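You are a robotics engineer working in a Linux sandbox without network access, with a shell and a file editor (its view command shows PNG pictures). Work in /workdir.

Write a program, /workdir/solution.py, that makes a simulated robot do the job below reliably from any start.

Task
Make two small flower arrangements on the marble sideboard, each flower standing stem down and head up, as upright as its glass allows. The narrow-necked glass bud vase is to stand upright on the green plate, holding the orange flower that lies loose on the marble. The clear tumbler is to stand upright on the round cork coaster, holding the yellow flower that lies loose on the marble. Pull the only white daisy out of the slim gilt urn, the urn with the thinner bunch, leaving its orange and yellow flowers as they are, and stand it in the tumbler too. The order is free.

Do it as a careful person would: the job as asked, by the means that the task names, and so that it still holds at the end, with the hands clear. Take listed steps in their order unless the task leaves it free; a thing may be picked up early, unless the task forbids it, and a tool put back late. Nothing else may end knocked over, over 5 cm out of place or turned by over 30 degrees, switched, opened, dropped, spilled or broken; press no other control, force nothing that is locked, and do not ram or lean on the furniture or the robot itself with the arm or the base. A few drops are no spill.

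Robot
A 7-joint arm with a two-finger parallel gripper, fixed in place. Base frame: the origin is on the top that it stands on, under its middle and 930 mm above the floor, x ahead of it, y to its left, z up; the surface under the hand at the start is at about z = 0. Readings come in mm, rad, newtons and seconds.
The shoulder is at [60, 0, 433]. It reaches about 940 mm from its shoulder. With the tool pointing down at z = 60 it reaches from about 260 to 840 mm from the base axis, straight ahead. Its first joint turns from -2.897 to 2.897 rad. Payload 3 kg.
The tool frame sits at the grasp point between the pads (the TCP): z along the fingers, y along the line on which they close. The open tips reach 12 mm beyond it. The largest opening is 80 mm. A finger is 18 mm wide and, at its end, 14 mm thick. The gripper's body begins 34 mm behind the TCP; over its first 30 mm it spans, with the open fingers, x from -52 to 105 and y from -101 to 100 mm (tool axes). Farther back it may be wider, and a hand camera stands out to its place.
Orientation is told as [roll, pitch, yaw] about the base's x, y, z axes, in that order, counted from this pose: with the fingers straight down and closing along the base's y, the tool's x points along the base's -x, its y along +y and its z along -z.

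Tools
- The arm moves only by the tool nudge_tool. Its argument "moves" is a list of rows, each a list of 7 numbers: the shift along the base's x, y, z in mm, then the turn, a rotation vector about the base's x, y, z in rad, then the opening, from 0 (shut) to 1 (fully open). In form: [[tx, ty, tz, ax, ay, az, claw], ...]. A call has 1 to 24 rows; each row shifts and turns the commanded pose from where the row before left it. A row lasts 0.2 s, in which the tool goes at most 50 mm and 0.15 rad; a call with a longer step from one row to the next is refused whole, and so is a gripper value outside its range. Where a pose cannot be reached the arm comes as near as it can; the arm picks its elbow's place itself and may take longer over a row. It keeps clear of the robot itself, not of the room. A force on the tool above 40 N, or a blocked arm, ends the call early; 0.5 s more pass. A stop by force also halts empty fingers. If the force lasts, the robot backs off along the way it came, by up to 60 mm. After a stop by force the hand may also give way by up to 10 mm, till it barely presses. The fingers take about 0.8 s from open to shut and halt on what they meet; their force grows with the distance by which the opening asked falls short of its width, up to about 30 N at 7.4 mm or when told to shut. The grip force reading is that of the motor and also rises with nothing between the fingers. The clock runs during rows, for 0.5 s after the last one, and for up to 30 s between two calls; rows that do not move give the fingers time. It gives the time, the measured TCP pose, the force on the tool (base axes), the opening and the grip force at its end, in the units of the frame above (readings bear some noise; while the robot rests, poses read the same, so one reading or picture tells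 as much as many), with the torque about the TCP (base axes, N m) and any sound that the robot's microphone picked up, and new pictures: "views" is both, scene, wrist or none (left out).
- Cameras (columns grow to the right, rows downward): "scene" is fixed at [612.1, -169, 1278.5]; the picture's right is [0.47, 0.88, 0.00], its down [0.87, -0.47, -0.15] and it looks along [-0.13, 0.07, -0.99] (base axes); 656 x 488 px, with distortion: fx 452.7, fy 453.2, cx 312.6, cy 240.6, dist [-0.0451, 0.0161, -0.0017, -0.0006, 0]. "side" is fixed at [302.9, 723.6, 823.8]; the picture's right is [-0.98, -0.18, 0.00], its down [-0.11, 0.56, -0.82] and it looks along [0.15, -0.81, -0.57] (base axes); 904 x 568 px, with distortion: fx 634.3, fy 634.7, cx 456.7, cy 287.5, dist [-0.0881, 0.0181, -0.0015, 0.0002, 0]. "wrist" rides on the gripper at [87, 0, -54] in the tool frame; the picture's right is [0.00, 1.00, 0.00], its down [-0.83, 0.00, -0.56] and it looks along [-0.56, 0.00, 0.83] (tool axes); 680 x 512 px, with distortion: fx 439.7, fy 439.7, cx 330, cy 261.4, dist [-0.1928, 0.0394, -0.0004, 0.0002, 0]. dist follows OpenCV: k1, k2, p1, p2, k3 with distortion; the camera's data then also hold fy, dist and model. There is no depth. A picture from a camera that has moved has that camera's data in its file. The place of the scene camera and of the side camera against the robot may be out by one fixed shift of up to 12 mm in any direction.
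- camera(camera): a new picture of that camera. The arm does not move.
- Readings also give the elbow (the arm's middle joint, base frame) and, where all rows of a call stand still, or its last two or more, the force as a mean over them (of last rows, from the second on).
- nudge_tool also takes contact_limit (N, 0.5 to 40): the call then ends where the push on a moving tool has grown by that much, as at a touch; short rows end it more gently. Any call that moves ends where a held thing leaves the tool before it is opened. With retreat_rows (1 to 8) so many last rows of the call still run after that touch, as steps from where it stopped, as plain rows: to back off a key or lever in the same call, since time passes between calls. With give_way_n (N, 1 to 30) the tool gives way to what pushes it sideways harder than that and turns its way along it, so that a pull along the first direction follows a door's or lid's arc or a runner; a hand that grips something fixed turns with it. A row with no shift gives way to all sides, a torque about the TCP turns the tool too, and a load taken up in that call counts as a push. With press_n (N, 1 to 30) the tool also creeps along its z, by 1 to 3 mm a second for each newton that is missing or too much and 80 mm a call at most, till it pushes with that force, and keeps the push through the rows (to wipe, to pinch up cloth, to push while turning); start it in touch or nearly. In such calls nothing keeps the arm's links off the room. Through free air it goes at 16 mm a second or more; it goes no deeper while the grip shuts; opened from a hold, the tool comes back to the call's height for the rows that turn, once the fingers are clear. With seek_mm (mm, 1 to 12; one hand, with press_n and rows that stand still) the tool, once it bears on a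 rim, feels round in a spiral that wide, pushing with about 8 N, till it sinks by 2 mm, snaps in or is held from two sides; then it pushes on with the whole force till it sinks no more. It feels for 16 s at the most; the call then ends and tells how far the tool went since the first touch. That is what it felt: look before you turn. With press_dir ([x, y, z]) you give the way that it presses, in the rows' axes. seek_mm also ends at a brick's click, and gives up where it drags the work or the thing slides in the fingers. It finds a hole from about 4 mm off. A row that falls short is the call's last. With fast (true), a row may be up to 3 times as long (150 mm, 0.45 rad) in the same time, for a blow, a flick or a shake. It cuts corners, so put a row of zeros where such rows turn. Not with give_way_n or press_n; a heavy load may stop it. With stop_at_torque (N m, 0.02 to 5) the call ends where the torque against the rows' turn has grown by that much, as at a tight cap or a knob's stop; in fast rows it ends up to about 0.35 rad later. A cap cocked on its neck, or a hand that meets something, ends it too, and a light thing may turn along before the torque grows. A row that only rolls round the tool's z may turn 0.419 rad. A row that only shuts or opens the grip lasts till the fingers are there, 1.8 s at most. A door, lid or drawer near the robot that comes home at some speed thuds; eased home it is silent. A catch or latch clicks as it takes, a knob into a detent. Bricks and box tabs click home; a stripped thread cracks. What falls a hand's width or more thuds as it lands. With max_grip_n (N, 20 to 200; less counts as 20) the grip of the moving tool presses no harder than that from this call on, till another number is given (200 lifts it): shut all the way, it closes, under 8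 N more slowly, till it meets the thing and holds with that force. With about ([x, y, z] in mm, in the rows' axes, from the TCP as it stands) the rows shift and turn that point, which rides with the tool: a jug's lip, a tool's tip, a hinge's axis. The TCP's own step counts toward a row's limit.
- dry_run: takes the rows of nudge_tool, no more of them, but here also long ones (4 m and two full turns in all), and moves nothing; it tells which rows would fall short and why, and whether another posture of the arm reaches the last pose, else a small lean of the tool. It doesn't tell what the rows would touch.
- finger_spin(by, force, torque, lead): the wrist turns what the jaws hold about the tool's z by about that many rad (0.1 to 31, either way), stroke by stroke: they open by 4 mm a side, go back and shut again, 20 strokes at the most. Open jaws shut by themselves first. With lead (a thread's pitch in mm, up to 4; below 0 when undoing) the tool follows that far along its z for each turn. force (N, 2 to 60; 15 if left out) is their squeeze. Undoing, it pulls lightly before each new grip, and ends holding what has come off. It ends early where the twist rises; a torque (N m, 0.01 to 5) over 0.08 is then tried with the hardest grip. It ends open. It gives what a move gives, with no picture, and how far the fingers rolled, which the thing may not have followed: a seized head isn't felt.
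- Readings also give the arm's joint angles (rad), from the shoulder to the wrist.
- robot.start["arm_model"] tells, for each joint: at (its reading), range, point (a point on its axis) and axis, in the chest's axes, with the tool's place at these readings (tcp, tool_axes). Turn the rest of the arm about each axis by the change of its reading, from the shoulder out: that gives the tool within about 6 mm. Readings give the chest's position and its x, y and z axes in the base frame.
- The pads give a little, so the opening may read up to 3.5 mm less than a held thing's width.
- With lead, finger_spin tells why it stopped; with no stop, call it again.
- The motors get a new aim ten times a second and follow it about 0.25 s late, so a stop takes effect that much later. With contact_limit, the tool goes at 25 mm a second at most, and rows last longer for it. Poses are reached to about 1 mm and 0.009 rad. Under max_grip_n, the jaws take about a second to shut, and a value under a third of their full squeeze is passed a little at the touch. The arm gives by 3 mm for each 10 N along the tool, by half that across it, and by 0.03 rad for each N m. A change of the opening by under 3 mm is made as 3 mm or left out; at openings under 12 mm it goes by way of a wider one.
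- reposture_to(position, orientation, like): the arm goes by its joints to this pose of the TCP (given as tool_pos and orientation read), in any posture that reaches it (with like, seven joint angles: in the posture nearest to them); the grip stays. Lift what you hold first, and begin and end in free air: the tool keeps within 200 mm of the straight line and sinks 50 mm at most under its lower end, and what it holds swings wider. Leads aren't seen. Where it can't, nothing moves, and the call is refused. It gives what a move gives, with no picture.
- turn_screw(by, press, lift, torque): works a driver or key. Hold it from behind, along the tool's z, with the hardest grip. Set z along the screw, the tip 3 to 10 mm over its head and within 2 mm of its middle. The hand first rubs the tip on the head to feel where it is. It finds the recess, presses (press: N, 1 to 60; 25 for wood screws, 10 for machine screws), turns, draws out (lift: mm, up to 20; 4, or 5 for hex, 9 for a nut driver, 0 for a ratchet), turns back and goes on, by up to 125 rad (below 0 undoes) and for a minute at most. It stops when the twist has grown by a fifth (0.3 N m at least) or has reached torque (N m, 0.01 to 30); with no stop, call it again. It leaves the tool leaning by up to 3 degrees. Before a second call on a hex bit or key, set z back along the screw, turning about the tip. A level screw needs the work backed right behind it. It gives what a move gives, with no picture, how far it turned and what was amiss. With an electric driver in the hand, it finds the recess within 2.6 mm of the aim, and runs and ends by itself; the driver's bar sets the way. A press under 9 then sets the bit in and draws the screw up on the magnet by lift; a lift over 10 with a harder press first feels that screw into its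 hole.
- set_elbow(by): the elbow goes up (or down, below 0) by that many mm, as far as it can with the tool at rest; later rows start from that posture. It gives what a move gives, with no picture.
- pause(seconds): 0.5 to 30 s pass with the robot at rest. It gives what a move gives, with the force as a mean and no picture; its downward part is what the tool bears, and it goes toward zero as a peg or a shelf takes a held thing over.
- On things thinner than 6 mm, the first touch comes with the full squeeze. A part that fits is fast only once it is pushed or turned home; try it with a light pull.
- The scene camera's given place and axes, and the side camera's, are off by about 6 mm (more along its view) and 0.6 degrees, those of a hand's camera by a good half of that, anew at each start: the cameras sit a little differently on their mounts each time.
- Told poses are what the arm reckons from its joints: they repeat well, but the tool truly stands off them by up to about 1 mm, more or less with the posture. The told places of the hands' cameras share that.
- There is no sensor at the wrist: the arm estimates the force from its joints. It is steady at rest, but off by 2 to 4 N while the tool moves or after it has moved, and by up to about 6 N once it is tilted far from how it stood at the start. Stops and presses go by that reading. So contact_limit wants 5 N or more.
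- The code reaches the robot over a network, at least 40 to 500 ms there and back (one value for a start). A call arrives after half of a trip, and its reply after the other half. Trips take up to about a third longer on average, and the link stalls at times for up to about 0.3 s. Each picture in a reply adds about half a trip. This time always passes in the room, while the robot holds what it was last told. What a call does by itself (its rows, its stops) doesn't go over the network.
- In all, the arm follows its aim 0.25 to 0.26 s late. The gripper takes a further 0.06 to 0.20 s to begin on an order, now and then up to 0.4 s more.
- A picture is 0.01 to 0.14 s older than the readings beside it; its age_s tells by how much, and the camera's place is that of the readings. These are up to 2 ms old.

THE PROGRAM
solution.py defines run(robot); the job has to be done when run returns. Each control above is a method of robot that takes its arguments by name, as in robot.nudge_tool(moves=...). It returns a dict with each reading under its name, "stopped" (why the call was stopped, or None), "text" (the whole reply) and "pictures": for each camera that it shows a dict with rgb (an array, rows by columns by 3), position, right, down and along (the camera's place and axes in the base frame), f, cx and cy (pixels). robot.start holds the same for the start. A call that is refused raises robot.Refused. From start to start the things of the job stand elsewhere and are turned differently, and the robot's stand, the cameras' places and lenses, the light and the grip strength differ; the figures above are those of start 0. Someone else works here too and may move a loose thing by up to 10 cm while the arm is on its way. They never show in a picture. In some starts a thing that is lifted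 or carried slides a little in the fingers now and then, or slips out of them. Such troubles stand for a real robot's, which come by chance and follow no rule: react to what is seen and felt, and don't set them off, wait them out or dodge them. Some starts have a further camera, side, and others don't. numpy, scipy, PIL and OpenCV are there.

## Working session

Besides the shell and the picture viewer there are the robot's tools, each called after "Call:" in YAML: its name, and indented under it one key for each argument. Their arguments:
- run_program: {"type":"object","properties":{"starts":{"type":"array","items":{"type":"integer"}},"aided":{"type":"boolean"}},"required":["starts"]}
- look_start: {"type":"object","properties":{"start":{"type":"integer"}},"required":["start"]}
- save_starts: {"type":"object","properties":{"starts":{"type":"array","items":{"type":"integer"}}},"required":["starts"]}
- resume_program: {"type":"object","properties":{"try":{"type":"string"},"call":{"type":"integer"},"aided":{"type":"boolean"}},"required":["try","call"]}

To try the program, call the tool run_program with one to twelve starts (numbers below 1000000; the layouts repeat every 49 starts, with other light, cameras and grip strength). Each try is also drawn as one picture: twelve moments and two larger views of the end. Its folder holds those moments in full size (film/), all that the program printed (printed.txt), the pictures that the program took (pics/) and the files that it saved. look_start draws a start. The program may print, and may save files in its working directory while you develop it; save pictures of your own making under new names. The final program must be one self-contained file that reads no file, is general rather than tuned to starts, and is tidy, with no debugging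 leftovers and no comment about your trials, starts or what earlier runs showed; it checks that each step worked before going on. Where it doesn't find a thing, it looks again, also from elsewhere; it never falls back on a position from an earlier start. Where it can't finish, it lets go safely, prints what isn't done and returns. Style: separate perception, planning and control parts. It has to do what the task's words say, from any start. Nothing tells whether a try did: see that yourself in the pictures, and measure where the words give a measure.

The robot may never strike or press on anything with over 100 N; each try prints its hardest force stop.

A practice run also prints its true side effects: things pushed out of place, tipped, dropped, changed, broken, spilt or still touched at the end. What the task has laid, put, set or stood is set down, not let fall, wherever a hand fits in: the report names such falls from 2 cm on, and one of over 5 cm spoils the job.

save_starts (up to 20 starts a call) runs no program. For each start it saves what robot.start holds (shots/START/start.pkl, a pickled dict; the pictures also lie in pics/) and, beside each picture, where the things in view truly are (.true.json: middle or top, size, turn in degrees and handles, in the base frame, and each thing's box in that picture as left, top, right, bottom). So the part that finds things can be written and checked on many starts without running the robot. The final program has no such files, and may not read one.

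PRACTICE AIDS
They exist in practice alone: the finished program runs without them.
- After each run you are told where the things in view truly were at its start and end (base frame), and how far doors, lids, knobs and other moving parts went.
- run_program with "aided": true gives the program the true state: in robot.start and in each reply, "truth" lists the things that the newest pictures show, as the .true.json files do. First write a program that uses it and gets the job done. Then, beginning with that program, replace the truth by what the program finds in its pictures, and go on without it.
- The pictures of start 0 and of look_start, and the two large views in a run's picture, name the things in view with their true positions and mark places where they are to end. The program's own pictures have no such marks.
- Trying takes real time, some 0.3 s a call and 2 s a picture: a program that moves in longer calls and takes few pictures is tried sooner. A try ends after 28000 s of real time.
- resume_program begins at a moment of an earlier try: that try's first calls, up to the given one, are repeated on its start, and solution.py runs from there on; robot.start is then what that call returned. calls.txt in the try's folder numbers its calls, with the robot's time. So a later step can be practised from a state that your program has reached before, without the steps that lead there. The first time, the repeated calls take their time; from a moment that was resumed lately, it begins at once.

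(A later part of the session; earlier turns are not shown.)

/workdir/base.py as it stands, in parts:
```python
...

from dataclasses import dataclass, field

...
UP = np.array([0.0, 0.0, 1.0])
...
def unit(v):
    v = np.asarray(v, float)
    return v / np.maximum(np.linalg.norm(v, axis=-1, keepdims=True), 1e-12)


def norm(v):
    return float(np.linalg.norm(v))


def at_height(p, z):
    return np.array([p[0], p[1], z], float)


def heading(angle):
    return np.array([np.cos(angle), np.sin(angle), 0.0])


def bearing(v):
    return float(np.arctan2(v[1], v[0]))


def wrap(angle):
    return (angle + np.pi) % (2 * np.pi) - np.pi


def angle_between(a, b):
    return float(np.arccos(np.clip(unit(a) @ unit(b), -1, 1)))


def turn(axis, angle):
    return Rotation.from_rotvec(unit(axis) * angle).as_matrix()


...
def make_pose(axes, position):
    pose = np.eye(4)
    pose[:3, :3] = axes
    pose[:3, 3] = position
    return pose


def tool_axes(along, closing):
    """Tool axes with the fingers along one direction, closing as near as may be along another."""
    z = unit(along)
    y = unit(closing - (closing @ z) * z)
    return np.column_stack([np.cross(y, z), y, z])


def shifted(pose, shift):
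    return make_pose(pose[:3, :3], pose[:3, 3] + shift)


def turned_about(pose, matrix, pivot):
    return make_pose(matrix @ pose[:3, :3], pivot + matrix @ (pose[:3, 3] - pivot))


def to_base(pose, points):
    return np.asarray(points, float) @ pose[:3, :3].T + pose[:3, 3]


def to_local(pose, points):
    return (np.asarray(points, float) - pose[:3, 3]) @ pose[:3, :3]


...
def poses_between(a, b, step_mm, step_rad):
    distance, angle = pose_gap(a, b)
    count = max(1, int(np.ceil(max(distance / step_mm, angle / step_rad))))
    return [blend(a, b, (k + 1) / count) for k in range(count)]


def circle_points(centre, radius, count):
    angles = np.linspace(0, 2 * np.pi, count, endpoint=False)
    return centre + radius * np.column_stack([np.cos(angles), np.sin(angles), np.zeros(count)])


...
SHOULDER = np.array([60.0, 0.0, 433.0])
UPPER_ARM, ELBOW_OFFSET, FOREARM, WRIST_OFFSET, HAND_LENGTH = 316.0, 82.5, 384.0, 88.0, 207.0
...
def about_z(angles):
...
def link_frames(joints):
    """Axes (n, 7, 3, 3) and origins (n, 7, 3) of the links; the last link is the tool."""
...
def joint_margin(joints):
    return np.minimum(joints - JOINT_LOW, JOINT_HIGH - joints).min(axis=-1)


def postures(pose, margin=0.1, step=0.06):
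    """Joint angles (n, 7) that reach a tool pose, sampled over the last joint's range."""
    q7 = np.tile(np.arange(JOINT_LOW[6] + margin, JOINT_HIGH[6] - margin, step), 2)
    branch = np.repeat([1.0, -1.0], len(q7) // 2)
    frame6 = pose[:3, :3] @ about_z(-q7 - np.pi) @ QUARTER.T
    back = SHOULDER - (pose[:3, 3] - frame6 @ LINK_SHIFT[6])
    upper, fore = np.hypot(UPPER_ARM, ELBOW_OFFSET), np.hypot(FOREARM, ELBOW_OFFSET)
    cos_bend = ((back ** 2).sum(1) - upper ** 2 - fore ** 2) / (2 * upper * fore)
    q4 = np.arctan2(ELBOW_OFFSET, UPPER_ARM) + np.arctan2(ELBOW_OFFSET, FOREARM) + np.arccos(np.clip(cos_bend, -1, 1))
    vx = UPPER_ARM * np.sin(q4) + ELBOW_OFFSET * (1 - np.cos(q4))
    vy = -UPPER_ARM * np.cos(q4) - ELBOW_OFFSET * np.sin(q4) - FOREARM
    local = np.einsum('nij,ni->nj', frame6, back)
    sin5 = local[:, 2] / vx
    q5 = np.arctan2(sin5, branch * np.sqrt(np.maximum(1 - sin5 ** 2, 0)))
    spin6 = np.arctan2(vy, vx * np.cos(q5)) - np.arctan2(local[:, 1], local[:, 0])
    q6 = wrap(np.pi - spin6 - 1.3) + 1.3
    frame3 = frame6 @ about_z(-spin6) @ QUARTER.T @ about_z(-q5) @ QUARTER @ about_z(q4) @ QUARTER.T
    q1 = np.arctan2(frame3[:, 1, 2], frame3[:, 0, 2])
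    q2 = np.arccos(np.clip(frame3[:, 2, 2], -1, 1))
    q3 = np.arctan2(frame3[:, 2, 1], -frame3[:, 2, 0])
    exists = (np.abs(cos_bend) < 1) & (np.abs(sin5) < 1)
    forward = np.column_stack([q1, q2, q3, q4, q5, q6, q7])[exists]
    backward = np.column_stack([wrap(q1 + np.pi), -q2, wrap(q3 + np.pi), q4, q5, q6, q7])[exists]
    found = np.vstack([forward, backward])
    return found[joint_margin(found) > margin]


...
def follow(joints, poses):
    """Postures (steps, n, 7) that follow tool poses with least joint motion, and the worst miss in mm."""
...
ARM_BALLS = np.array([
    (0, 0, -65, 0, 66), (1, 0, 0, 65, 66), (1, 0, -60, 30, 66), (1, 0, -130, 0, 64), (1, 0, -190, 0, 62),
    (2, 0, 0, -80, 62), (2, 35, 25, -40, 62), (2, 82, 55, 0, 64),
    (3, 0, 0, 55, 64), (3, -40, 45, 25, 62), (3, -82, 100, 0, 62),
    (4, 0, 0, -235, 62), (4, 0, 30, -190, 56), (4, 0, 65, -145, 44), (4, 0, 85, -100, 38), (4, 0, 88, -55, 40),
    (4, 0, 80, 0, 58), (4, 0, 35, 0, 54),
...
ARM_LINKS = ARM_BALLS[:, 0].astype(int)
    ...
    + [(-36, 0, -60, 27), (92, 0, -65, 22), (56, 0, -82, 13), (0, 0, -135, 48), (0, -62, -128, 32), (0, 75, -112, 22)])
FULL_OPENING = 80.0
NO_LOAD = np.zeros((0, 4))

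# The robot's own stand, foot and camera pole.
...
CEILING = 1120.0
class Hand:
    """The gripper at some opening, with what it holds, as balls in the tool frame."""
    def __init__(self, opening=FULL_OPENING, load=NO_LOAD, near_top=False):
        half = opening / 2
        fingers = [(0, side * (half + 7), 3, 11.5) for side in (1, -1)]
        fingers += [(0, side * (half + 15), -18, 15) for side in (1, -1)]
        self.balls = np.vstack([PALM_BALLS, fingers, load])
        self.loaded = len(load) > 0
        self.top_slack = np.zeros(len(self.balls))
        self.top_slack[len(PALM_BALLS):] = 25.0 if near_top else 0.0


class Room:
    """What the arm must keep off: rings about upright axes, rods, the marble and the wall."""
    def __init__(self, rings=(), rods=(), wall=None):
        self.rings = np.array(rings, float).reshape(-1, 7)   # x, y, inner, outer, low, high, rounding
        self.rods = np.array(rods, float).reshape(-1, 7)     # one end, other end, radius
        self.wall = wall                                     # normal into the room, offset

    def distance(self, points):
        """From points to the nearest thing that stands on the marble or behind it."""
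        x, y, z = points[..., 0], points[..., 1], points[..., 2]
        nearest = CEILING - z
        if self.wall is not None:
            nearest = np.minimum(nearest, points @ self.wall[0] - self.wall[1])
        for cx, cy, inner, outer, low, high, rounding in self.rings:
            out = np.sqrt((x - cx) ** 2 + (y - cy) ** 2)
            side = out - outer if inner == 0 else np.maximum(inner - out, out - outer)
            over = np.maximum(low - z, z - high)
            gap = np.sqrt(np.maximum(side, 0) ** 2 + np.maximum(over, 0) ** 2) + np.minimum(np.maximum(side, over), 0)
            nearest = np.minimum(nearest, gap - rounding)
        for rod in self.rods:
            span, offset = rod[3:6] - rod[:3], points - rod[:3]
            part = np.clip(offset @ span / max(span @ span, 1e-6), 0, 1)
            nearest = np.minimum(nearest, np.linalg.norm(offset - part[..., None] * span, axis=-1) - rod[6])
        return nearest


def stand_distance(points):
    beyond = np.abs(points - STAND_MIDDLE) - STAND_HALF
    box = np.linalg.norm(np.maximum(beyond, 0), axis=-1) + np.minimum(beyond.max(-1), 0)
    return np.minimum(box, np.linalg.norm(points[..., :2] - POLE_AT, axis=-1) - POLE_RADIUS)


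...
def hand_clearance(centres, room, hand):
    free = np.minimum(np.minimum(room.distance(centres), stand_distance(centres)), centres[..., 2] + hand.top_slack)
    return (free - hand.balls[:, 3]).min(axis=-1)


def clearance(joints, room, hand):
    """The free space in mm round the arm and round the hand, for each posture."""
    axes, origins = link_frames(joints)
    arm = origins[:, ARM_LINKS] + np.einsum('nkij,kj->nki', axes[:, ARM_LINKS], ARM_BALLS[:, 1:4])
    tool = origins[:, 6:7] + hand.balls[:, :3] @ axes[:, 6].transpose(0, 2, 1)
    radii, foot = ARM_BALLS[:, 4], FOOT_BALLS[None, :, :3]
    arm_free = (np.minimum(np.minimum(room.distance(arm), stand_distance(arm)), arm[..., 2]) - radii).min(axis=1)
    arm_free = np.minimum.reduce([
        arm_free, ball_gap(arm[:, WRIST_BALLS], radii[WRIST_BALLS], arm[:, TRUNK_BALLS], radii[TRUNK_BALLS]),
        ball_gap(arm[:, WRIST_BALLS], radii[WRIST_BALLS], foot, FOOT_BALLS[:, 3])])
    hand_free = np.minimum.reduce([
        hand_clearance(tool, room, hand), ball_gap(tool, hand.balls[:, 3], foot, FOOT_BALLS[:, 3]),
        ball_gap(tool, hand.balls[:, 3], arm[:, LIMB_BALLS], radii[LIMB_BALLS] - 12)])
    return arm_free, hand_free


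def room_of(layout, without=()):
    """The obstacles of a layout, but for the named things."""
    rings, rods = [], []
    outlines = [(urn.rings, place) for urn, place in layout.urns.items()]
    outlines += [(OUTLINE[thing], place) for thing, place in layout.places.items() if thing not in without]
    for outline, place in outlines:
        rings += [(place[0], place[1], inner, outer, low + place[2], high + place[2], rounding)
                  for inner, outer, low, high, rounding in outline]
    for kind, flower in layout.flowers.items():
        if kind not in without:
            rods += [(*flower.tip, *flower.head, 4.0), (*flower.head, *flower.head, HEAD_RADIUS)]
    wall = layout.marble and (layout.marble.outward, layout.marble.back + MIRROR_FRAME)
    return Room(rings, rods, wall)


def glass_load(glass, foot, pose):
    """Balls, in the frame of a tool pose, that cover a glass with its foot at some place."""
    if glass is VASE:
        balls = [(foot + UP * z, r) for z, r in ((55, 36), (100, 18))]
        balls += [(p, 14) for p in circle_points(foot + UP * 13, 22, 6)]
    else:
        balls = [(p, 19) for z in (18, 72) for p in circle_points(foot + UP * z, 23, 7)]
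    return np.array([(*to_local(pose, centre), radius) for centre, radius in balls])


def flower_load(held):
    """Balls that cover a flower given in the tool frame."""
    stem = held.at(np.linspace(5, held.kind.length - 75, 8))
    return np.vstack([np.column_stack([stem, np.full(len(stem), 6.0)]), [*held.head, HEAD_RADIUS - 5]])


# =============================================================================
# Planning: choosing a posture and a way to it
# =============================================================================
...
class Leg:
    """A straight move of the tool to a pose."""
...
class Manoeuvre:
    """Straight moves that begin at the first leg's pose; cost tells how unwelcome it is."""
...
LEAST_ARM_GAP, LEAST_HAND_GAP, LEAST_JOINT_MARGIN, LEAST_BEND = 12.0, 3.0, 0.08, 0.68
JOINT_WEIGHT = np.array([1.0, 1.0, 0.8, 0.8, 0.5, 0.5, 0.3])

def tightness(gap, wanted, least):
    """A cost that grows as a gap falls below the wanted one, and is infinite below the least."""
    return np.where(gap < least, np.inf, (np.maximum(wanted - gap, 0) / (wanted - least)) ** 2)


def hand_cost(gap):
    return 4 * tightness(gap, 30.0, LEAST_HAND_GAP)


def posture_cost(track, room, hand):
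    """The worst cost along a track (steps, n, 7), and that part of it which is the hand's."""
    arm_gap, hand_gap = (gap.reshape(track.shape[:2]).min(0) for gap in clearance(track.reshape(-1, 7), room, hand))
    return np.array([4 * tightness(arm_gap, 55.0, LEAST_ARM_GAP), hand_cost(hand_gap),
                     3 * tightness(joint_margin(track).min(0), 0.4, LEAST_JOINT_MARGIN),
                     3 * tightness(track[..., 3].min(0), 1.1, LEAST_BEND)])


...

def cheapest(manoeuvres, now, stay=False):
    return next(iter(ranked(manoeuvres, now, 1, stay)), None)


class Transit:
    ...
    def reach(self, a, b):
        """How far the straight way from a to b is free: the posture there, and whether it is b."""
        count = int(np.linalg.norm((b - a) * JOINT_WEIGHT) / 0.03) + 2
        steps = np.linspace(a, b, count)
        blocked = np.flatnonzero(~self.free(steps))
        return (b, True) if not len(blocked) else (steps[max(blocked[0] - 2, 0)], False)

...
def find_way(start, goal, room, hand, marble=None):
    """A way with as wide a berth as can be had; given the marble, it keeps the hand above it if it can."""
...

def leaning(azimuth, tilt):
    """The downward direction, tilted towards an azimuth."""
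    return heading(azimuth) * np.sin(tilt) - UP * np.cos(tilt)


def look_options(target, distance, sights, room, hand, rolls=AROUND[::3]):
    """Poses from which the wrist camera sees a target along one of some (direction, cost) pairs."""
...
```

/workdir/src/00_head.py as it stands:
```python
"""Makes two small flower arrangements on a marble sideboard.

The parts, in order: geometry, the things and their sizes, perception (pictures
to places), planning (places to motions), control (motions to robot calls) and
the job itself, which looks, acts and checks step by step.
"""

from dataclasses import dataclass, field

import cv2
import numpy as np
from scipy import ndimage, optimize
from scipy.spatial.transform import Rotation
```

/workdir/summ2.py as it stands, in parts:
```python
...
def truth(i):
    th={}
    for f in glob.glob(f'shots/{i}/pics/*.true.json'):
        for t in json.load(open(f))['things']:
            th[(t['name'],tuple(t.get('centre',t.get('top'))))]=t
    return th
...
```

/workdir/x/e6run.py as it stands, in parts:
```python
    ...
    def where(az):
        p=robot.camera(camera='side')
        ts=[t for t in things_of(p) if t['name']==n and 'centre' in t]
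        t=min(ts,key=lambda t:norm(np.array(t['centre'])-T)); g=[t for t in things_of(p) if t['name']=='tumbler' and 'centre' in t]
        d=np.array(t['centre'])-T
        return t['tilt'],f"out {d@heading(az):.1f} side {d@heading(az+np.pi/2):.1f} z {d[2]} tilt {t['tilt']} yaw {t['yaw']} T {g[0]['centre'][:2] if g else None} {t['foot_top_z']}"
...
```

```bash
cd /workdir; cat > src/15_things.py <<'EOF'
# =============================================================================
# The things and their sizes
# =============================================================================

@dataclass(frozen=True)
class Round:
    """A round thing, known in pictures by the circle of its upper edge."""
    name: str
    radius: float
    height: float
    floor: float    # height of the face that it carries things on
    rings: tuple    # its outline, as rings: inner, outer, low, high, rounding


@dataclass(frozen=True)
class Urn:
    name: str
    bunch_radius: float
    bunch_height: float
    rings: tuple


@dataclass(frozen=True)
class Kind:
    """A kind of flower. Lengths run along the stem from its tip."""
    name: str
    length: float   # to the middle of the head
    knee: float     # to the bend in the stem
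    bend: float
    hold: float     # to where the fingers take it


VASE = Round('bud vase', 11.3, 150.0, 12.0, ((0, 15, 0, 68, 20), (0, 0, 60, 138, 14)))
TUMBLER = Round('tumbler', 39.0, 92.0, 12.0, ((0, 38, 0, 90, 3),))
PLATE = Round('green plate', 100.0, 19.0, 6.0, ((0, 96, 0, 4, 3), (75, 97, 0, 17, 3)))
COASTER = Round('cork coaster', 50.0, 6.0, 6.0, ((0, 48, 0, 4, 2),))
SUPPORT = {VASE: PLATE, TUMBLER: COASTER}
TUMBLER_TAPER = 0.06

SLIM_URN = Urn('slim urn', 140.0, 325.0, ((0, 72, 0, 100, 5), (0, 70, 120, 240, 30),
                                          (0, 108, 290, 300, 36), (116, 116, 330, 366, 31)))
FULL_URN = Urn('full urn', 178.0, 330.0, ((0, 72, 0, 100, 5), (0, 80, 130, 240, 35), (0, 0, 330, 330, 182)))
HOLDER_FLOOR, HOLDER_TOP, BUNCH_TOP = 184.0, 236.0, 397.0

ORANGE = Kind('orange flower', 222.0, 120.0, 0.0, 172.0)
YELLOW = Kind('yellow flower', 222.0, 120.0, 0.0, 172.0)
DAISY = Kind('white daisy', 262.0, 120.0, 0.218, 208.0)
GLASS_FOR = {DAISY: TUMBLER, YELLOW: TUMBLER, ORANGE: VASE}
STEM_RADIUS, HEAD_RADIUS = 2.5, 33.0
LEAF_DEPTH = 30.0       # the leaves begin this far below the middle of a head
RESTING_HEAD = 22.5     # the middle of a lying flower's head above the marble
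MIRROR_FRAME = 62.0     # how far the mirror's frame stands out from the wall


@dataclass
class Flower:
    """A flower's frame has its origin at the tip, z up the stem and x the way that the stem bends."""
    kind: Kind
    frame: np.ndarray

    @classmethod
    def pointing(cls, kind, tip, axis, bend_way):
        return cls(kind, make_pose(tool_axes(axis, np.cross(axis, bend_way)), tip))

    @property
    def tip(self):
        return self.frame[:3, 3]

    @property
    def axis(self):
        return self.frame[:3, 2]

    @property
    def upper_axis(self):
        return self.axis * np.cos(self.kind.bend) + self.frame[:3, 0] * np.sin(self.kind.bend)

    @property
    def head(self):
        return self.at(self.kind.length)

    def at(self, distance):
        lower = np.minimum(distance, self.kind.knee)
        return self.tip + np.multiply.outer(lower, self.axis) + np.multiply.outer(distance - lower, self.upper_axis)

    def moved(self, pose):
        return Flower(self.kind, pose @ self.frame)

    def in_frame(self, pose):
        return self.moved(np.linalg.inv(pose))


@dataclass
class Marble:
    """The sideboard's top: a strip between the wall and the front edge."""
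    outward: np.ndarray
    back: float
    front: float

    def holds(self, points, margin=0.0):
        depth = np.asarray(points) @ self.outward
        return (depth > self.back + margin) & (depth < self.front - margin)


@dataclass
class Layout:
    """Where things are believed to be. A place is the middle of a thing's foot."""
    marble: Marble = None
    urns: dict = field(default_factory=dict)
    places: dict = field(default_factory=dict)
    flowers: dict = field(default_factory=dict)

    def ground(self, point):
        """The height at which a glass would stand at a point."""
        for support in SUPPORT.values():
            if support in self.places and level_gap(point, self.places[support]) < support.radius:
                return support.floor
        return 0.0

    def holder_of(self, flower):
        """The glass or urn that a flower stands in, if any."""
        if flower.axis[2] > 0.5:
            for glass in SUPPORT:
                if glass in self.places and level_gap(flower.tip, self.places[glass]) < 36 and flower.tip[2] < 50:
                    return glass
            if level_gap(flower.tip, self.urns[SLIM_URN]) < 60 and flower.tip[2] < HOLDER_TOP:
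                return SLIM_URN
        return None


EOF
python3 - <<'EOF'
import re
s=open('/workdir/src/10_geometry.py').read()
s=s.replace('''def heading(angle):''','''def level_gap(a, b):
    return float(np.hypot(a[0] - b[0], a[1] - b[1]))


def heading(angle):''')
s=s.replace('''def bearing(v):''','''def leaning(azimuth, tilt):
    """The downward direction, tilted towards an azimuth."""
    return heading(azimuth) * np.sin(tilt) - UP * np.cos(tilt)


def bearing(v):''')
open('/workdir/src/10_geometry.py','w').write(s)
s=open('/workdir/src/32_room.py').read()
i=s.index('def room_of')
s=s[:i]+'''def room_of(layout, without=()):
    """The obstacles of a layout, but for the named things."""
    rings, rods = [], []
    for thing, place in [*layout.urns.items(), *layout.places.items()]:
        if thing not in without:
            rings += [(place[0], place[1], inner, outer, low + place[2], high + place[2], rounding)
                      for inner, outer, low, high, rounding in thing.rings]
    for kind, flower in layout.flowers.items():
        if kind not in without:
            knee = flower.at(kind.knee)
            rods += [(*flower.tip, *knee, STEM_RADIUS), (*knee, *flower.head, STEM_RADIUS),
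                     (*flower.head, *flower.head, HEAD_RADIUS - 5)]
    wall = layout.marble and (layout.marble.outward, layout.marble.back + MIRROR_FRAME)
    return Room(rings, rods, wall)


def glass_load(glass, foot, pose):
    """Balls, in the frame of a tool pose, that cover a glass with its foot at some place."""
    if glass is VASE:
        balls = [(foot + UP * z, r) for z, r in ((55, 36), (100, 18))]
        balls += [(p, 14) for p in circle_points(foot + UP * 13, 22, 6)]
    else:
        balls = [(p, 19) for z in (18, 72) for p in circle_points(foot + UP * z, 23, 7)]
    return np.array([(*to_local(pose, centre), radius) for centre, radius in balls])


def flower_load(held, beyond=0.0):
    """Balls that cover a flower given in the tool frame, from some distance along its stem on."""
    stem = held.at(np.arange(beyond + 3, held.kind.hold - 10, 14.0))
    return np.vstack([np.column_stack([stem, np.full(len(stem), 3.0)]), [*held.head, HEAD_RADIUS - 8]])


'''
# vectorised distances
a=s.index('    def distance(self, points):'); b=s.index('def stand_distance')
s=s[:a]+'''    def distance(self, points):
        """From points to the nearest thing that stands on the marble or behind it."""
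        points = np.asarray(points, np.float32)
        x, y, z = (points[..., k, None] for k in range(3))
        nearest = CEILING - points[..., 2]
        if self.wall is not None:
            nearest = np.minimum(nearest, points @ self.wall[0] - self.wall[1])
        if len(self.rings):
            cx, cy, inner, outer, low, high, rounding = self.rings.T
            out = np.sqrt((x - cx) ** 2 + (y - cy) ** 2)
            side = np.maximum(np.where(inner > 0, inner, -outer) - out, out - outer)
            over = np.maximum(low - z, z - high)
            gap = np.sqrt(np.maximum(side, 0) ** 2 + np.maximum(over, 0) ** 2) + np.minimum(np.maximum(side, over), 0)
            nearest = np.minimum(nearest, (gap - rounding).min(axis=-1))
        if len(self.rods):
            ax, ay, az, bx, by, bz, radius = self.rods.T
            x, y, z, bx, by, bz = x - ax, y - ay, z - az, bx - ax, by - ay, bz - az
            part = np.clip((x * bx + y * by + z * bz) / (bx * bx + by * by + bz * bz + 1e-6), 0, 1)
            gap = np.sqrt((x - part * bx) ** 2 + (y - part * by) ** 2 + (z - part * bz) ** 2)
            nearest = np.minimum(nearest, (gap - radius).min(axis=-1))
        return nearest


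'''+s[b:]
s=s.replace("np.array(rings, float).reshape(-1, 7)   #","np.array(rings, np.float32).reshape(-1, 7)   #").replace("np.array(rods, float).reshape(-1, 7)     #","np.array(rods, np.float32).reshape(-1, 7)     #").replace("self.wall = wall                                     #","self.wall = wall                                          #")
s=s.replace('''def clearance(joints, room, hand):
    """The free space in mm round the arm and round the hand, for each posture."""
    axes, origins = link_frames(joints)
    arm = origins[:, ARM_LINKS] + np.einsum('nkij,kj->nki', axes[:, ARM_LINKS], ARM_BALLS[:, 1:4])
    tool = origins[:, 6:7] + hand.balls[:, :3] @ axes[:, 6].transpose(0, 2, 1)
''','''def ball_centres(joints, hand):
    """Where the balls of the arm and those of the hand are, for each posture."""
    axes, origins = link_frames(joints)
    arm = origins[:, ARM_LINKS] + np.einsum('nkij,kj->nki', axes[:, ARM_LINKS], ARM_BALLS[:, 1:4])
    return arm, origins[:, 6:7] + hand.balls[:, :3] @ axes[:, 6].transpose(0, 2, 1)


def clearance(joints, room, hand):
    """The free space in mm round the arm and round the hand, for each posture."""
    arm, tool = ball_centres(joints, hand)
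''')
s=s.replace("        self.loaded = len(load) > 0\n","")
open('/workdir/src/32_room.py','w').write(s)

s=open('/workdir/src/30_arm.py').read()
s=s.replace('''def postures(pose, margin=0.1, step=0.06):''','''def elbow_angle(span):
    """The fourth joint's angle that puts the wrist so far from the shoulder, and whether there is one."""
    upper, fore = np.hypot(UPPER_ARM, ELBOW_OFFSET), np.hypot(FOREARM, ELBOW_OFFSET)
    cos_bend = (span ** 2 - upper ** 2 - fore ** 2) / (2 * upper * fore)
    straight = np.arctan2(ELBOW_OFFSET, UPPER_ARM) + np.arctan2(ELBOW_OFFSET, FOREARM)
    return straight + np.arccos(np.clip(cos_bend, -1, 1)), np.abs(cos_bend) < 1


def greatest_bend(pose):
    """The fourth joint's greatest angle at a tool pose: the less, the more stretched the arm."""
    x, y, z = to_local(pose, SHOULDER)
    return float(elbow_angle(np.hypot(np.hypot(x, y) - WRIST_OFFSET, z + HAND_LENGTH))[0])


def postures(pose, margin=0.1, step=0.12):''')
s=s.replace('''    upper, fore = np.hypot(UPPER_ARM, ELBOW_OFFSET), np.hypot(FOREARM, ELBOW_OFFSET)
    cos_bend = ((back ** 2).sum(1) - upper ** 2 - fore ** 2) / (2 * upper * fore)
    q4 = np.arctan2(ELBOW_OFFSET, UPPER_ARM) + np.arctan2(ELBOW_OFFSET, FOREARM) + np.arccos(np.clip(cos_bend, -1, 1))
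''','''    q4, within_reach = elbow_angle(np.linalg.norm(back, axis=1))
''').replace("exists = (np.abs(cos_bend) < 1) & (np.abs(sin5) < 1)","exists = within_reach & (np.abs(sin5) < 1)")
open('/workdir/src/30_arm.py','w').write(s)

s=open('/workdir/src/34_search.py').read()
a=s.index('def posture_cost'); b=s.index('def cheapest')
s=s[:a]+'''def stretch_cost(bend):
    return 3 * tightness(bend, 1.1, LEAST_BEND)


def posture_cost(track, room, hand):
    """The worst costs along a track (steps, n, 7): of the arm, the hand, the joints' ends and the stretch."""
    arm_gap, hand_gap = (gap.reshape(track.shape[:2]).min(0) for gap in clearance(track.reshape(-1, 7), room, hand))
    return np.array([4 * tightness(arm_gap, 55.0, LEAST_ARM_GAP), hand_cost(hand_gap),
                     3 * tightness(joint_margin(track).min(0), 0.4, LEAST_JOINT_MARGIN),
                     stretch_cost(track[..., 3].min(0))])


def rehearse(legs, joints, budget):
    """The cost of the legs from each of some postures, and the postures at their end.

    A posture is given up as soon as it costs more than its budget.
    """
    worst = posture_cost(joints[None], legs[0].room, legs[0].hand)
    last = joints.copy()
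    for before, leg in zip(legs, legs[1:]):
        alive = np.flatnonzero(worst.sum(0) < budget)
        if not len(alive):
            break
        track, miss = follow(last[alive], poses_between(before.pose, leg.pose, 25.0, 0.15))
        worst[:, alive] = np.maximum(worst[:, alive], posture_cost(track, leg.room, leg.hand))
        worst[0, alive[miss > 1.5]] = np.inf
        last[alive] = track[-1]
    return np.where(worst.sum(0) < budget, worst.sum(0), np.inf), last


def least_cost(manoeuvre):
    """A lower bound on a manoeuvre's cost, from the poses of the hand alone."""
    cost = manoeuvre.cost + float(stretch_cost(min(greatest_bend(pose) for pose in manoeuvre.poses)))
    if not np.isfinite(cost):
        return cost
    gap = min(hand_clearance(to_base(leg.pose, leg.hand.balls[:, :3]), leg.room, leg.hand) for leg in manoeuvre.legs)
    return cost + float(hand_cost(gap))


def ranked(manoeuvres, now, count=1, stay=False):
    """The cheapest manoeuvres that the arm can do, each with its posture; with stay, from the posture now.

    The search ends when no manoeuvre that is left can be markedly cheaper.
    """
    queue = [(m.cost, False, k) for k, m in enumerate(manoeuvres)]
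    heapq.heapify(queue)
    best = []
    while queue:
        bound, bounded, k = heapq.heappop(queue)
        limit = best[count - 1].cost if len(best) >= count else np.inf
        if not bound < limit - GOOD_ENOUGH:
            break
        option = manoeuvres[k]
        if not bounded:
            heapq.heappush(queue, (least_cost(option), True, k))
            continue
        joints = now[None] if stay else postures(option.legs[0].pose)
        if not len(joints):
            continue
        cost = option.cost + 0.25 * np.linalg.norm((joints - now) * JOINT_WEIGHT, axis=1)
        cost += 0 if stay else 0.1 * joints[:, 2] ** 2
        effort, last = rehearse(option.legs, joints, limit - cost)
        pick = int(np.argmin(cost + effort))
        if np.isfinite(effort[pick]):
            best.append(Manoeuvre(option.legs, (cost + effort)[pick], option.note, joints[pick], last[pick]))
            best.sort(key=lambda m: m.cost)
    return best[:count]


'''+s[b:]
s=s.replace("JOINT_WEIGHT = np","GOOD_ENOUGH = 0.2\nJOINT_WEIGHT = np")
open('/workdir/src/34_search.py','w').write(s)
s=open('/workdir/src/00_head.py').read()
s=s.replace("from dataclasses","import heapq\nfrom dataclasses")
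open('/workdir/src/00_head.py','w').write(s)
EOF
cat > src/36_moves.py <<'EOF'
# =============================================================================
# Planning: where to look from
# =============================================================================

CAMERA_AT, CAMERA_ALONG = np.array([86.7, 0.0, -53.7]), unit([-0.562, 0.0, 0.827])
AROUND = np.radians(np.arange(0, 360, 15))
SIGHT_PAST_FINGERS, SIGHT_PAST_BLOOM = 0.12, 0.33    # how far above the picture's middle to aim


def camera_pose(eye, along, right, raised=SIGHT_PAST_FINGERS):
    """The tool pose that puts the wrist camera at a point, sighting along a direction."""
    sideways = np.array([0.0, 1.0, 0.0])
    axes = tool_axes(along, right) @ tool_axes(turn(sideways, raised) @ CAMERA_ALONG, sideways).T
    return make_pose(axes, eye - axes @ CAMERA_AT)


def lookout_poses():
    """Poses high and close to the robot's own axis, from which it sees all that it can reach."""
    return [camera_pose(heading(azimuth) * 270 + UP * 800, leaning(azimuth, 0.42), heading(azimuth), 0.15)
            for azimuth in (-0.8, 0.0, 0.8)]


def look_options(layout, target, distance, hand, tilts, ignore=(), unlike=(), raised=SIGHT_PAST_FINGERS):
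    """Poses from which the wrist camera sees a target with bare marble behind it.

    Sights like those of some earlier views are avoided; things to ignore may be in the way of the sight.
    """
    room, sight_room = room_of(layout), room_of(layout, [*ignore, PLATE, COASTER])
    options = []
    for tilt, tilt_cost in tilts:
        for azimuth in AROUND[::2] if tilt else AROUND[:1]:
            along = leaning(azimuth, tilt)
            eye, ground = target - along * distance, target + along * target[2] / np.cos(tilt)
            line = np.linspace(eye, ground, 30)
            gap = min(sight_room.distance(line).min(), stand_distance(line).min() + 20)
            cost = tilt_cost + 3 * np.clip(1 - gap / 60, 0, 2) ** 2 + 3 * (not layout.marble.holds(ground, 30))
            cost += sum(8 * max(1 - angle_between(along, target - view.eye) / 0.7, 0) for view in unlike)
            for roll in AROUND[::3]:
                right = turn(along, roll) @ heading(azimuth + np.pi / 2)
                pose = camera_pose(eye, along, right, raised)
                same_roll = sum(0.5 * (1 + right @ view.axes[:, 0]) for view in unlike[-2:])
                options.append(Manoeuvre([Leg(pose, room, hand)], cost + same_roll + 0.3 * (1 + pose[2, 2])))
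    return options


# =============================================================================
# Planning: moving a glass
# =============================================================================

APPROACH_OPENING = {VASE: 64.0, TUMBLER: 36.0}
SPINS = np.radians([0, 25, -25, 50, -50, 80, -80, 110, -110, 145, -145])


def glass_grips(glass, foot):
    """Tool poses, with costs, that hold the vase by its neck or the tumbler by its wall.

    The hand tilts so that its camera keeps looking down on the rim.
    """
    for azimuth in AROUND:
        for tilt in np.radians([0, 15, 25, 35, 45, 55]):
            axes = tool_axes(leaning(azimuth, tilt), heading(azimuth - np.pi / 2))
            cost = 1.2 * (tilt - 0.2) ** 2
            if glass is VASE:
                yield make_pose(axes, foot + UP * (glass.height - 20) - axes[:, 2] * PAD_MIDDLE), cost
                continue
            for outward in (axes[:, 1], -axes[:, 1]):
                on_wall = turn(np.cross(UP, outward), TUMBLER_TAPER) @ axes
                wall = foot + outward * (glass.radius - 1.8) + UP * (glass.height - 12)
                yield make_pose(on_wall, wall - on_wall[:, 2] * PAD_MIDDLE), cost


def glass_approach(glass, grip):
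    """The two poses by which the open hand comes to a grip, and leaves it."""
    if glass is VASE:
        return shifted(grip, -grip[:3, 2] * 50 + UP * 20), shifted(grip, -grip[:3, 2] * 25)
    return shifted(grip, -grip[:3, 2] * 30 + UP * 40), shifted(grip, UP * 30)


def glass_picks(layout, glass, goal):
    """Legs: before the glass, just before it, at it, lifted. The note is the least cost of the carry."""
    foot, room = layout.places[glass], room_of(layout, [glass])
    whole_room, open_hand = room_of(layout), Hand(APPROACH_OPENING[glass])
    options = []
    for grip, cost in glass_grips(glass, foot):
        far, near = glass_approach(glass, grip)
        full_hand = Hand(20.0, glass_load(glass, foot, grip), near_top=True)
        at_goal = min(0.15 * spin ** 2 + stretch_cost(greatest_bend(carried(grip, foot, goal, spin))) for spin in SPINS)
        legs = [Leg(far, whole_room, open_hand), Leg(near, room, open_hand), Leg(grip, room, open_hand),
                Leg(shifted(grip, UP * 20), room, full_hand)]
        options.append(Manoeuvre(legs, cost + at_goal, at_goal))
    return options


def carried(pose, foot, place, spin):
    """The tool's pose once the foot of the glass that it holds is at a place, spun about the upright."""
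    return shifted(turned_about(pose, about_z(spin), foot), place - foot)


def glass_carries(layout, glass, pose, foot, goal):
    """Ways to carry a held glass upright to a goal, no higher than need be.

    The last four legs: over the goal, set down, and two by which the open hand leaves.
    """
    load = glass_load(glass, foot, pose)
    carrying, setting, leaving = Hand(20.0, load, near_top=True), Hand(20.0), Hand(APPROACH_OPENING[glass])
    room, low_room = room_of(layout, [glass]), room_of(layout, [glass, PLATE, COASTER])
    across = unit(np.cross(goal - foot, UP))
    options = []
    for spin in SPINS:
        down = carried(pose, foot, goal, spin)
        far, near = glass_approach(glass, down)
        ending = [Leg(down, room, setting), Leg(near, room, leaving), Leg(far, room, leaving)]
        if not np.isfinite(least_cost(Manoeuvre(ending))):
            continue
        for height in (40.0, 80.0, 125.0, 185.0):
            for detour in (0, 70, -70, 140, -140):
                start, end = at_height(foot, height), at_height(goal, height)
                middle = (start + end) / 2 + across * detour
                route = [start, (start + middle) / 2, middle, (middle + end) / 2, end]
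                legs = [Leg(carried(pose, foot, place, spin * k / 4), low_room, carrying) for k, place in enumerate(route)]
                cost = 0.15 * spin ** 2 + (height - 40) / 25 + abs(detour) / 150 + 5 * (not layout.marble.holds(middle, 60))
                options.append(Manoeuvre([Leg(pose, low_room, setting)] + legs + ending, cost))
    return options


def plan_glass_pick(layout, glass, goal, now):
    """The pick from which a glass can best be carried to a goal; its cost includes the carry."""
    best = None
    for pick in ranked(glass_picks(layout, glass, goal), now, 16):
        if best is not None and pick.cost >= best.cost - 1:
            break
        lifted_foot = layout.places[glass] + pick.poses[3][:3, 3] - pick.poses[2][:3, 3]
        carry = cheapest(glass_carries(layout, glass, pick.poses[3], lifted_foot, goal), pick.last_joints, stay=True)
        if carry is not None:
            pick.cost += carry.cost - pick.note
            best = pick if best is None or pick.cost < best.cost else best
    return best


# =============================================================================
# Planning: moving a flower
# =============================================================================

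STEM_OPENING = 32.0
DAISY_HOLD_IN_URN = 218.0

# How far from the tumbler's axis a stem stands at the floor and at the rim. A flower stays up only
# with its tip near the wall that it rests on, and the daisy only with its bend turned inward.
TUMBLER_STANCE = {YELLOW: (28.0, 34.0), DAISY: (21.5, 34.3)}


def stem_grip(flower, distance, axes):
    return make_pose(axes, flower.at(distance) - axes[:, 2] * PAD_MIDDLE)


def stem_picks(layout, flower):
    """Picks of a flower that lies, or leans in a glass, with the camera on the side of its tip.

    Legs: before the stem, at it, and two by which the flower comes free.
    """
    glass, stem = layout.holder_of(flower), flower.upper_axis
    room, hand = room_of(layout, [flower.kind]), Hand(STEM_OPENING, near_top=glass is None)
    square = tool_axes(-np.cross(stem, np.cross(UP, stem)), np.cross(UP, stem))
    rolls = np.radians([0, 12, -12, 24, -24]) if glass is None else wrap(AROUND)
    options = []
    for pitch in np.radians([0, 10, -10]):
        for roll in rolls:
            for nearer in (0.0, 10.0):
                axes = turn(stem, roll) @ turn(square[:, 1], -pitch) @ square
                grip = stem_grip(flower, flower.kind.hold - nearer, axes)
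                full = Hand(5.0, flower_load(flower.in_frame(grip)), near_top=True)
                if glass is None:
                    half_way, free = UP * 35, UP * 70
                else:
                    half_way = flower.axis * (glass.height - glass.floor - 12) / flower.axis[2] + UP * 3
                    free = half_way + UP * 45
                legs = [Leg(shifted(grip, -axes[:, 2] * 70), room, hand), Leg(grip, room, hand),
                        Leg(shifted(grip, half_way), room, hand), Leg(shifted(grip, free), room, full)]
                cost = 12 * pitch ** 2 + (8 if glass is None else 1) * roll ** 2 + nearer / 10
                options.append(Manoeuvre(legs, cost))
    return options


def urn_picks(layout, daisy):
    """Picks of the daisy's stem from over the middle of the bunch, with the camera on top.

    Legs: before the stem, at it, drawn out of the holder, above the bunch.
    """
    room, hand = room_of(layout, [DAISY]), Hand(STEM_OPENING)
    options = []
    for aside in np.radians([0, 8, -8, 16, -16, 25, -25]):
        azimuth = bearing(daisy.frame[:3, 0]) + aside
        for pitch in np.radians([30, 34, 38, 42]):
            along = leaning(azimuth, np.pi / 2 - pitch)
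            grip = stem_grip(daisy, DAISY_HOLD_IN_URN, tool_axes(along, np.cross(along, daisy.upper_axis)))
            lifts = [HOLDER_TOP - HOLDER_FLOOR + 15, BUNCH_TOP - HOLDER_FLOOR + 25]
            poses = [shifted(grip, -heading(azimuth) * 35 + UP * 14), grip] + [shifted(grip, UP * lift) for lift in lifts]
            options.append(Manoeuvre([Leg(pose, room, hand) for pose in poses], 3 * aside ** 2 + 6 * (pitch - np.radians(30))))
    return options


def stances(layout, kind):
    """The ways in which a flower may stand in its glass, each with the way out from the glass's axis and a cost."""
    glass = GLASS_FOR[kind]
    floor = layout.places[glass] + UP * glass.floor
    if glass is VASE:
        return [(Flower.pointing(kind, floor, UP, heading(azimuth)), np.zeros(3), 0.0) for azimuth in AROUND]
    others = [f for f in layout.flowers.values() if f.kind is not kind and layout.holder_of(f) is glass]
    at_floor, at_rim = TUMBLER_STANCE[kind]
    found = []
    for azimuth in AROUND:
        out = heading(azimuth)
        axis = unit(out * (at_rim - at_floor) + UP * (glass.height - glass.floor - 2))
        crowding = sum(2 * (angle_between(out, at_height(f.head - floor, 0)) - 2.2) ** 2 for f in others)
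        for spin in [np.pi] if kind.bend else AROUND[::3]:
            flower = Flower.pointing(kind, floor + out * at_floor, axis, heading(azimuth + spin))
            found.append((flower, out, crowding + (0 if kind.bend else np.cos(spin) ** 2)))
    return found


def insertions(layout, held):
    """Legs: the tip above the glass, low in it, at its place, and two by which the open hand leaves.

    The note is the flower as it will stand.
    """
    kind, glass = held.kind, GLASS_FOR[held.kind]
    room, open_room = room_of(layout, [kind]), room_of(layout, [kind, glass, PLATE, COASTER])
    full, upper, leaving = Hand(5.0, flower_load(held), True), Hand(5.0, flower_load(held, 140.0)), Hand(STEM_OPENING)
    options = []
    for flower, out, cost in stances(layout, kind):
        down = flower.frame @ np.linalg.inv(held.frame)
        low = shifted(down, UP * 14 - out * 12)
        back = -unit(at_height(down[:3, 2], 0))
        legs = [Leg(shifted(low, UP * (glass.height - glass.floor + 15)), open_room, full), Leg(low, open_room, full),
                Leg(down, room, upper), Leg(shifted(down, back * 30), room, leaving),
                Leg(shifted(down, back * 70), room, leaving)]
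        options.append(Manoeuvre(legs, cost, flower))
    return options


EOF
python3 - <<'EOF'
s=open('/workdir/src/32_room.py').read()
s=s.replace("FULL_OPENING = 80.0\n","FULL_OPENING = 80.0\nPAD_MIDDLE = 3.0    # the middle of the pads lies this far beyond the TCP\n")
open('/workdir/src/32_room.py','w').write(s)
EOF
cat > truelay.py <<'EOF'
from summ2 import truth
import numpy as np
def true_layout(B,i=None,things=None):
    th=list(truth(i).values()) if things is None else things
    d=[t for t in th if t['name']=='silk daisy' and np.hypot(*t['centre'][:2])<450][0]
    a=np.radians(d['yaw']-180 if d['yaw']>0 else d['yaw']+180); a=np.round(a/(np.pi/4))*np.pi/4
    F=B.make_pose(B.turn(B.UP,a),[*d['centre'][:2],0]); tb=lambda p:B.to_base(F,p)
    out=F[:3,1]; L=B.Layout(B.Marble(out,tb([0,-300,0])@out,tb([0,392,0])@out))
    L.urns={B.SLIM_URN:tb([38,-28,0]),B.FULL_URN:tb([884,88,0])}
    for t in th:
        for n,k in (('bud vase',B.VASE),('tumbler',B.TUMBLER),('side plate',B.PLATE),('coaster',B.COASTER)):
            if t['name']==n: L.places[k]=B.at_height(t.get('centre',t.get('top')),0)
    ax=B.unit(F[:3,:3]@[0,224,20])
    L.flowers={B.YELLOW:B.Flower.pointing(B.YELLOW,tb([122,105,2.5]),ax,-B.UP),B.ORANGE:B.Flower.pointing(B.ORANGE,tb([242,105,2.5]),ax,-B.UP)}
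    tip=tb([25,-20,184]);L.flowers[B.DAISY]=B.Flower.pointing(B.DAISY,tip,B.unit(F[:3,:3]@[-.013,.01,1]),F[:3,:3]@B.heading(np.radians(142)))
    return L,F
EOF
cat > feas.py <<'EOF'
import base as B,sys,time
from base import *
from truelay import true_layout
np.set_printoptions(precision=2,suppress=True,linewidth=200)
def gaps(m):
    q=m.joints[None];a,h=clearance(q,m.legs[0].room,m.legs[0].hand);a=a[0];h=h[0];mg=joint_margin(q)[0];b=q[0,3]
    for x,y in zip(m.legs,m.legs[1:]):
        tr,_=follow(q,poses_between(x.pose,y.pose,25,.15));q=tr[-1];A,H=clearance(tr[:,0],y.room,y.hand);a=min(a,A.min());h=min(h,H.min());mg=min(mg,joint_margin(tr).min());b=min(b,tr[...,3].min())
    z=F[:3,:3].T@m.legs[min(1,len(m.legs)-1)].pose[:3,2]
    return f'cost {m.cost:.1f} arm {a:.0f} hand {h:.0f} jm {mg:.2f} q4 {b:.2f} az {np.degrees(bearing(z)):.0f} tilt {np.degrees(np.arccos(-z[2])):.0f}'
V='-v' in sys.argv
for i in map(int,[a for a in sys.argv[1:] if a!='-v']):
    L,F=true_layout(B,i);q=np.array([0,-.5,0,2.1,0,1.5,0.]);line=f'start {i}:';T=time.time()
    def go(name,m,hand,marble=None):
        global q,t,line
        if m is None: line+=f' {name} NONE';return False
        t1=time.time();w=find_way(q,m.joints,room_of(L,[k for k in held]),hand,marble)
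        if V: print('   ',name,gaps(m),'way',w and len(w),w and round(sum(norm(b-a) for a,b in zip(w,w[1:])),1),f't {t1-t:.1f} {time.time()-t1:.1f}')
        line+=f' {name.split()[-1][:4]} {m.cost:.1f}'+('' if w else ' NOWAY')
        q=m.last_joints;t=time.time();return True
    t=time.time();held=[]
    for g in (VASE,TUMBLER):
        goal=L.places[SUPPORT[g]]+UP*6
        m=plan_glass_pick(L,g,goal,q)
        if go(g.name,m,Hand(60)):
            c=cheapest(glass_carries(L,g,m.poses[3],L.places[g]+UP*20,goal),q,stay=True);q=c.last_joints
            if V: print('       carry',gaps(c),'h',round(c.poses[1][2,3]-m.poses[2][2,3]))
            line+=f' h{round(c.poses[1][2,3]-m.poses[2][2,3])}'
        L.places[g]=goal
    for k in GLASS_FOR:
        held=[];f=L.flowers[k];m=cheapest(urn_picks(L,f) if k is DAISY else stem_picks(L,f),q)
        if not go(k.name.split()[0],m,Hand(36)): continue
        h=f.in_frame(m.poses[1]);held=[k]
        m=cheapest(insertions(L,h),q)
        if go('in',m,Hand(5,flower_load(h)),L.marble): L.flowers[k]=m.note
    print(line,f'T {time.time()-T:.0f}',flush=True)
EOF
cat src/[0-4]*.py > base.py; python3 feas.py -v 0 21
```

```text
    bud vase cost 1.0 arm 61 hand 34 jm 0.77 q4 2.22 az -120 tilt 55 way 2 1.4 t 0.3 0.0
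       carry cost 0.1 arm 50 hand 31 jm 0.67 q4 1.12 az -120 tilt 55 h 40
    tumbler cost 2.2 arm 39 hand 38 jm 0.28 q4 1.08 az -57 tilt 45 way 5 2.2 t 0.6 0.1
       carry cost 0.5 arm 42 hand 57 jm 0.33 q4 1.13 az -57 tilt 45 h 40
    white cost 2.2 arm 56 hand 21 jm 0.59 q4 1.89 az 150 tilt 48 way 4 3.4 t 0.2 1.1
    in cost 0.3 arm 59 hand 57 jm 1.02 q4 1.98 az -83 tilt 58 way 3 2.3 t 0.1 0.2
    yellow cost 0.6 arm 47 hand 31 jm 0.38 q4 2.44 az 90 tilt 5 way 3 3.9 t 0.0 0.1
    orange cost 0.5 arm 54 hand 23 jm 0.50 q4 2.42 az 90 tilt 5 way 2 1.7 t 0.1 0.0
start 0: vase 1.0 h40 tumb 2.2 h40 whit 2.2 in 0.3 yell 0.6 in NONE oran 0.5 in NONE T 3
    bud vase cost 1.3 arm 79 hand 44 jm 0.70 q4 1.69 az 30 tilt 25 way 2 2.5 t 0.6 0.0
       carry cost 0.8 arm 85 hand 35 jm 0.40 q4 0.89 az 30 tilt 25 h 40
    tumbler cost 0.8 arm 46 hand 42 jm 0.35 q4 1.08 az -55 tilt 35 way 3 4.0 t 0.7 0.1
       carry cost 0.0 arm 60 hand 64 jm 0.40 q4 1.13 az -55 tilt 35 h 40
    white cost 2.2 arm 66 hand 18 jm 0.66 q4 1.65 az 150 tilt 52 way 4 2.8 t 0.1 0.2
    in cost 0.3 arm 120 hand 57 jm 0.90 q4 1.49 az -113 tilt 62 way 3 1.6 t 0.1 0.1
    yellow cost 0.7 arm 90 hand 31 jm 0.34 q4 2.56 az 90 tilt 5 way 4 3.7 t 0.0 0.1
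    in cost 3.8 arm 58 hand 8 jm 0.39 q4 2.48 az -30 tilt 93 way 4 4.6 t 0.2 0.2
    orange cost 0.8 arm 64 hand 31 jm 0.52 q4 2.42 az -90 tilt 5 way 5 3.3 t 0.0 0.2
start 21: vase 1.3 h40 tumb 0.8 h40 whit 2.2 in 0.3 yell 0.7 in 3.8 oran 0.8 in NONE T 3
```

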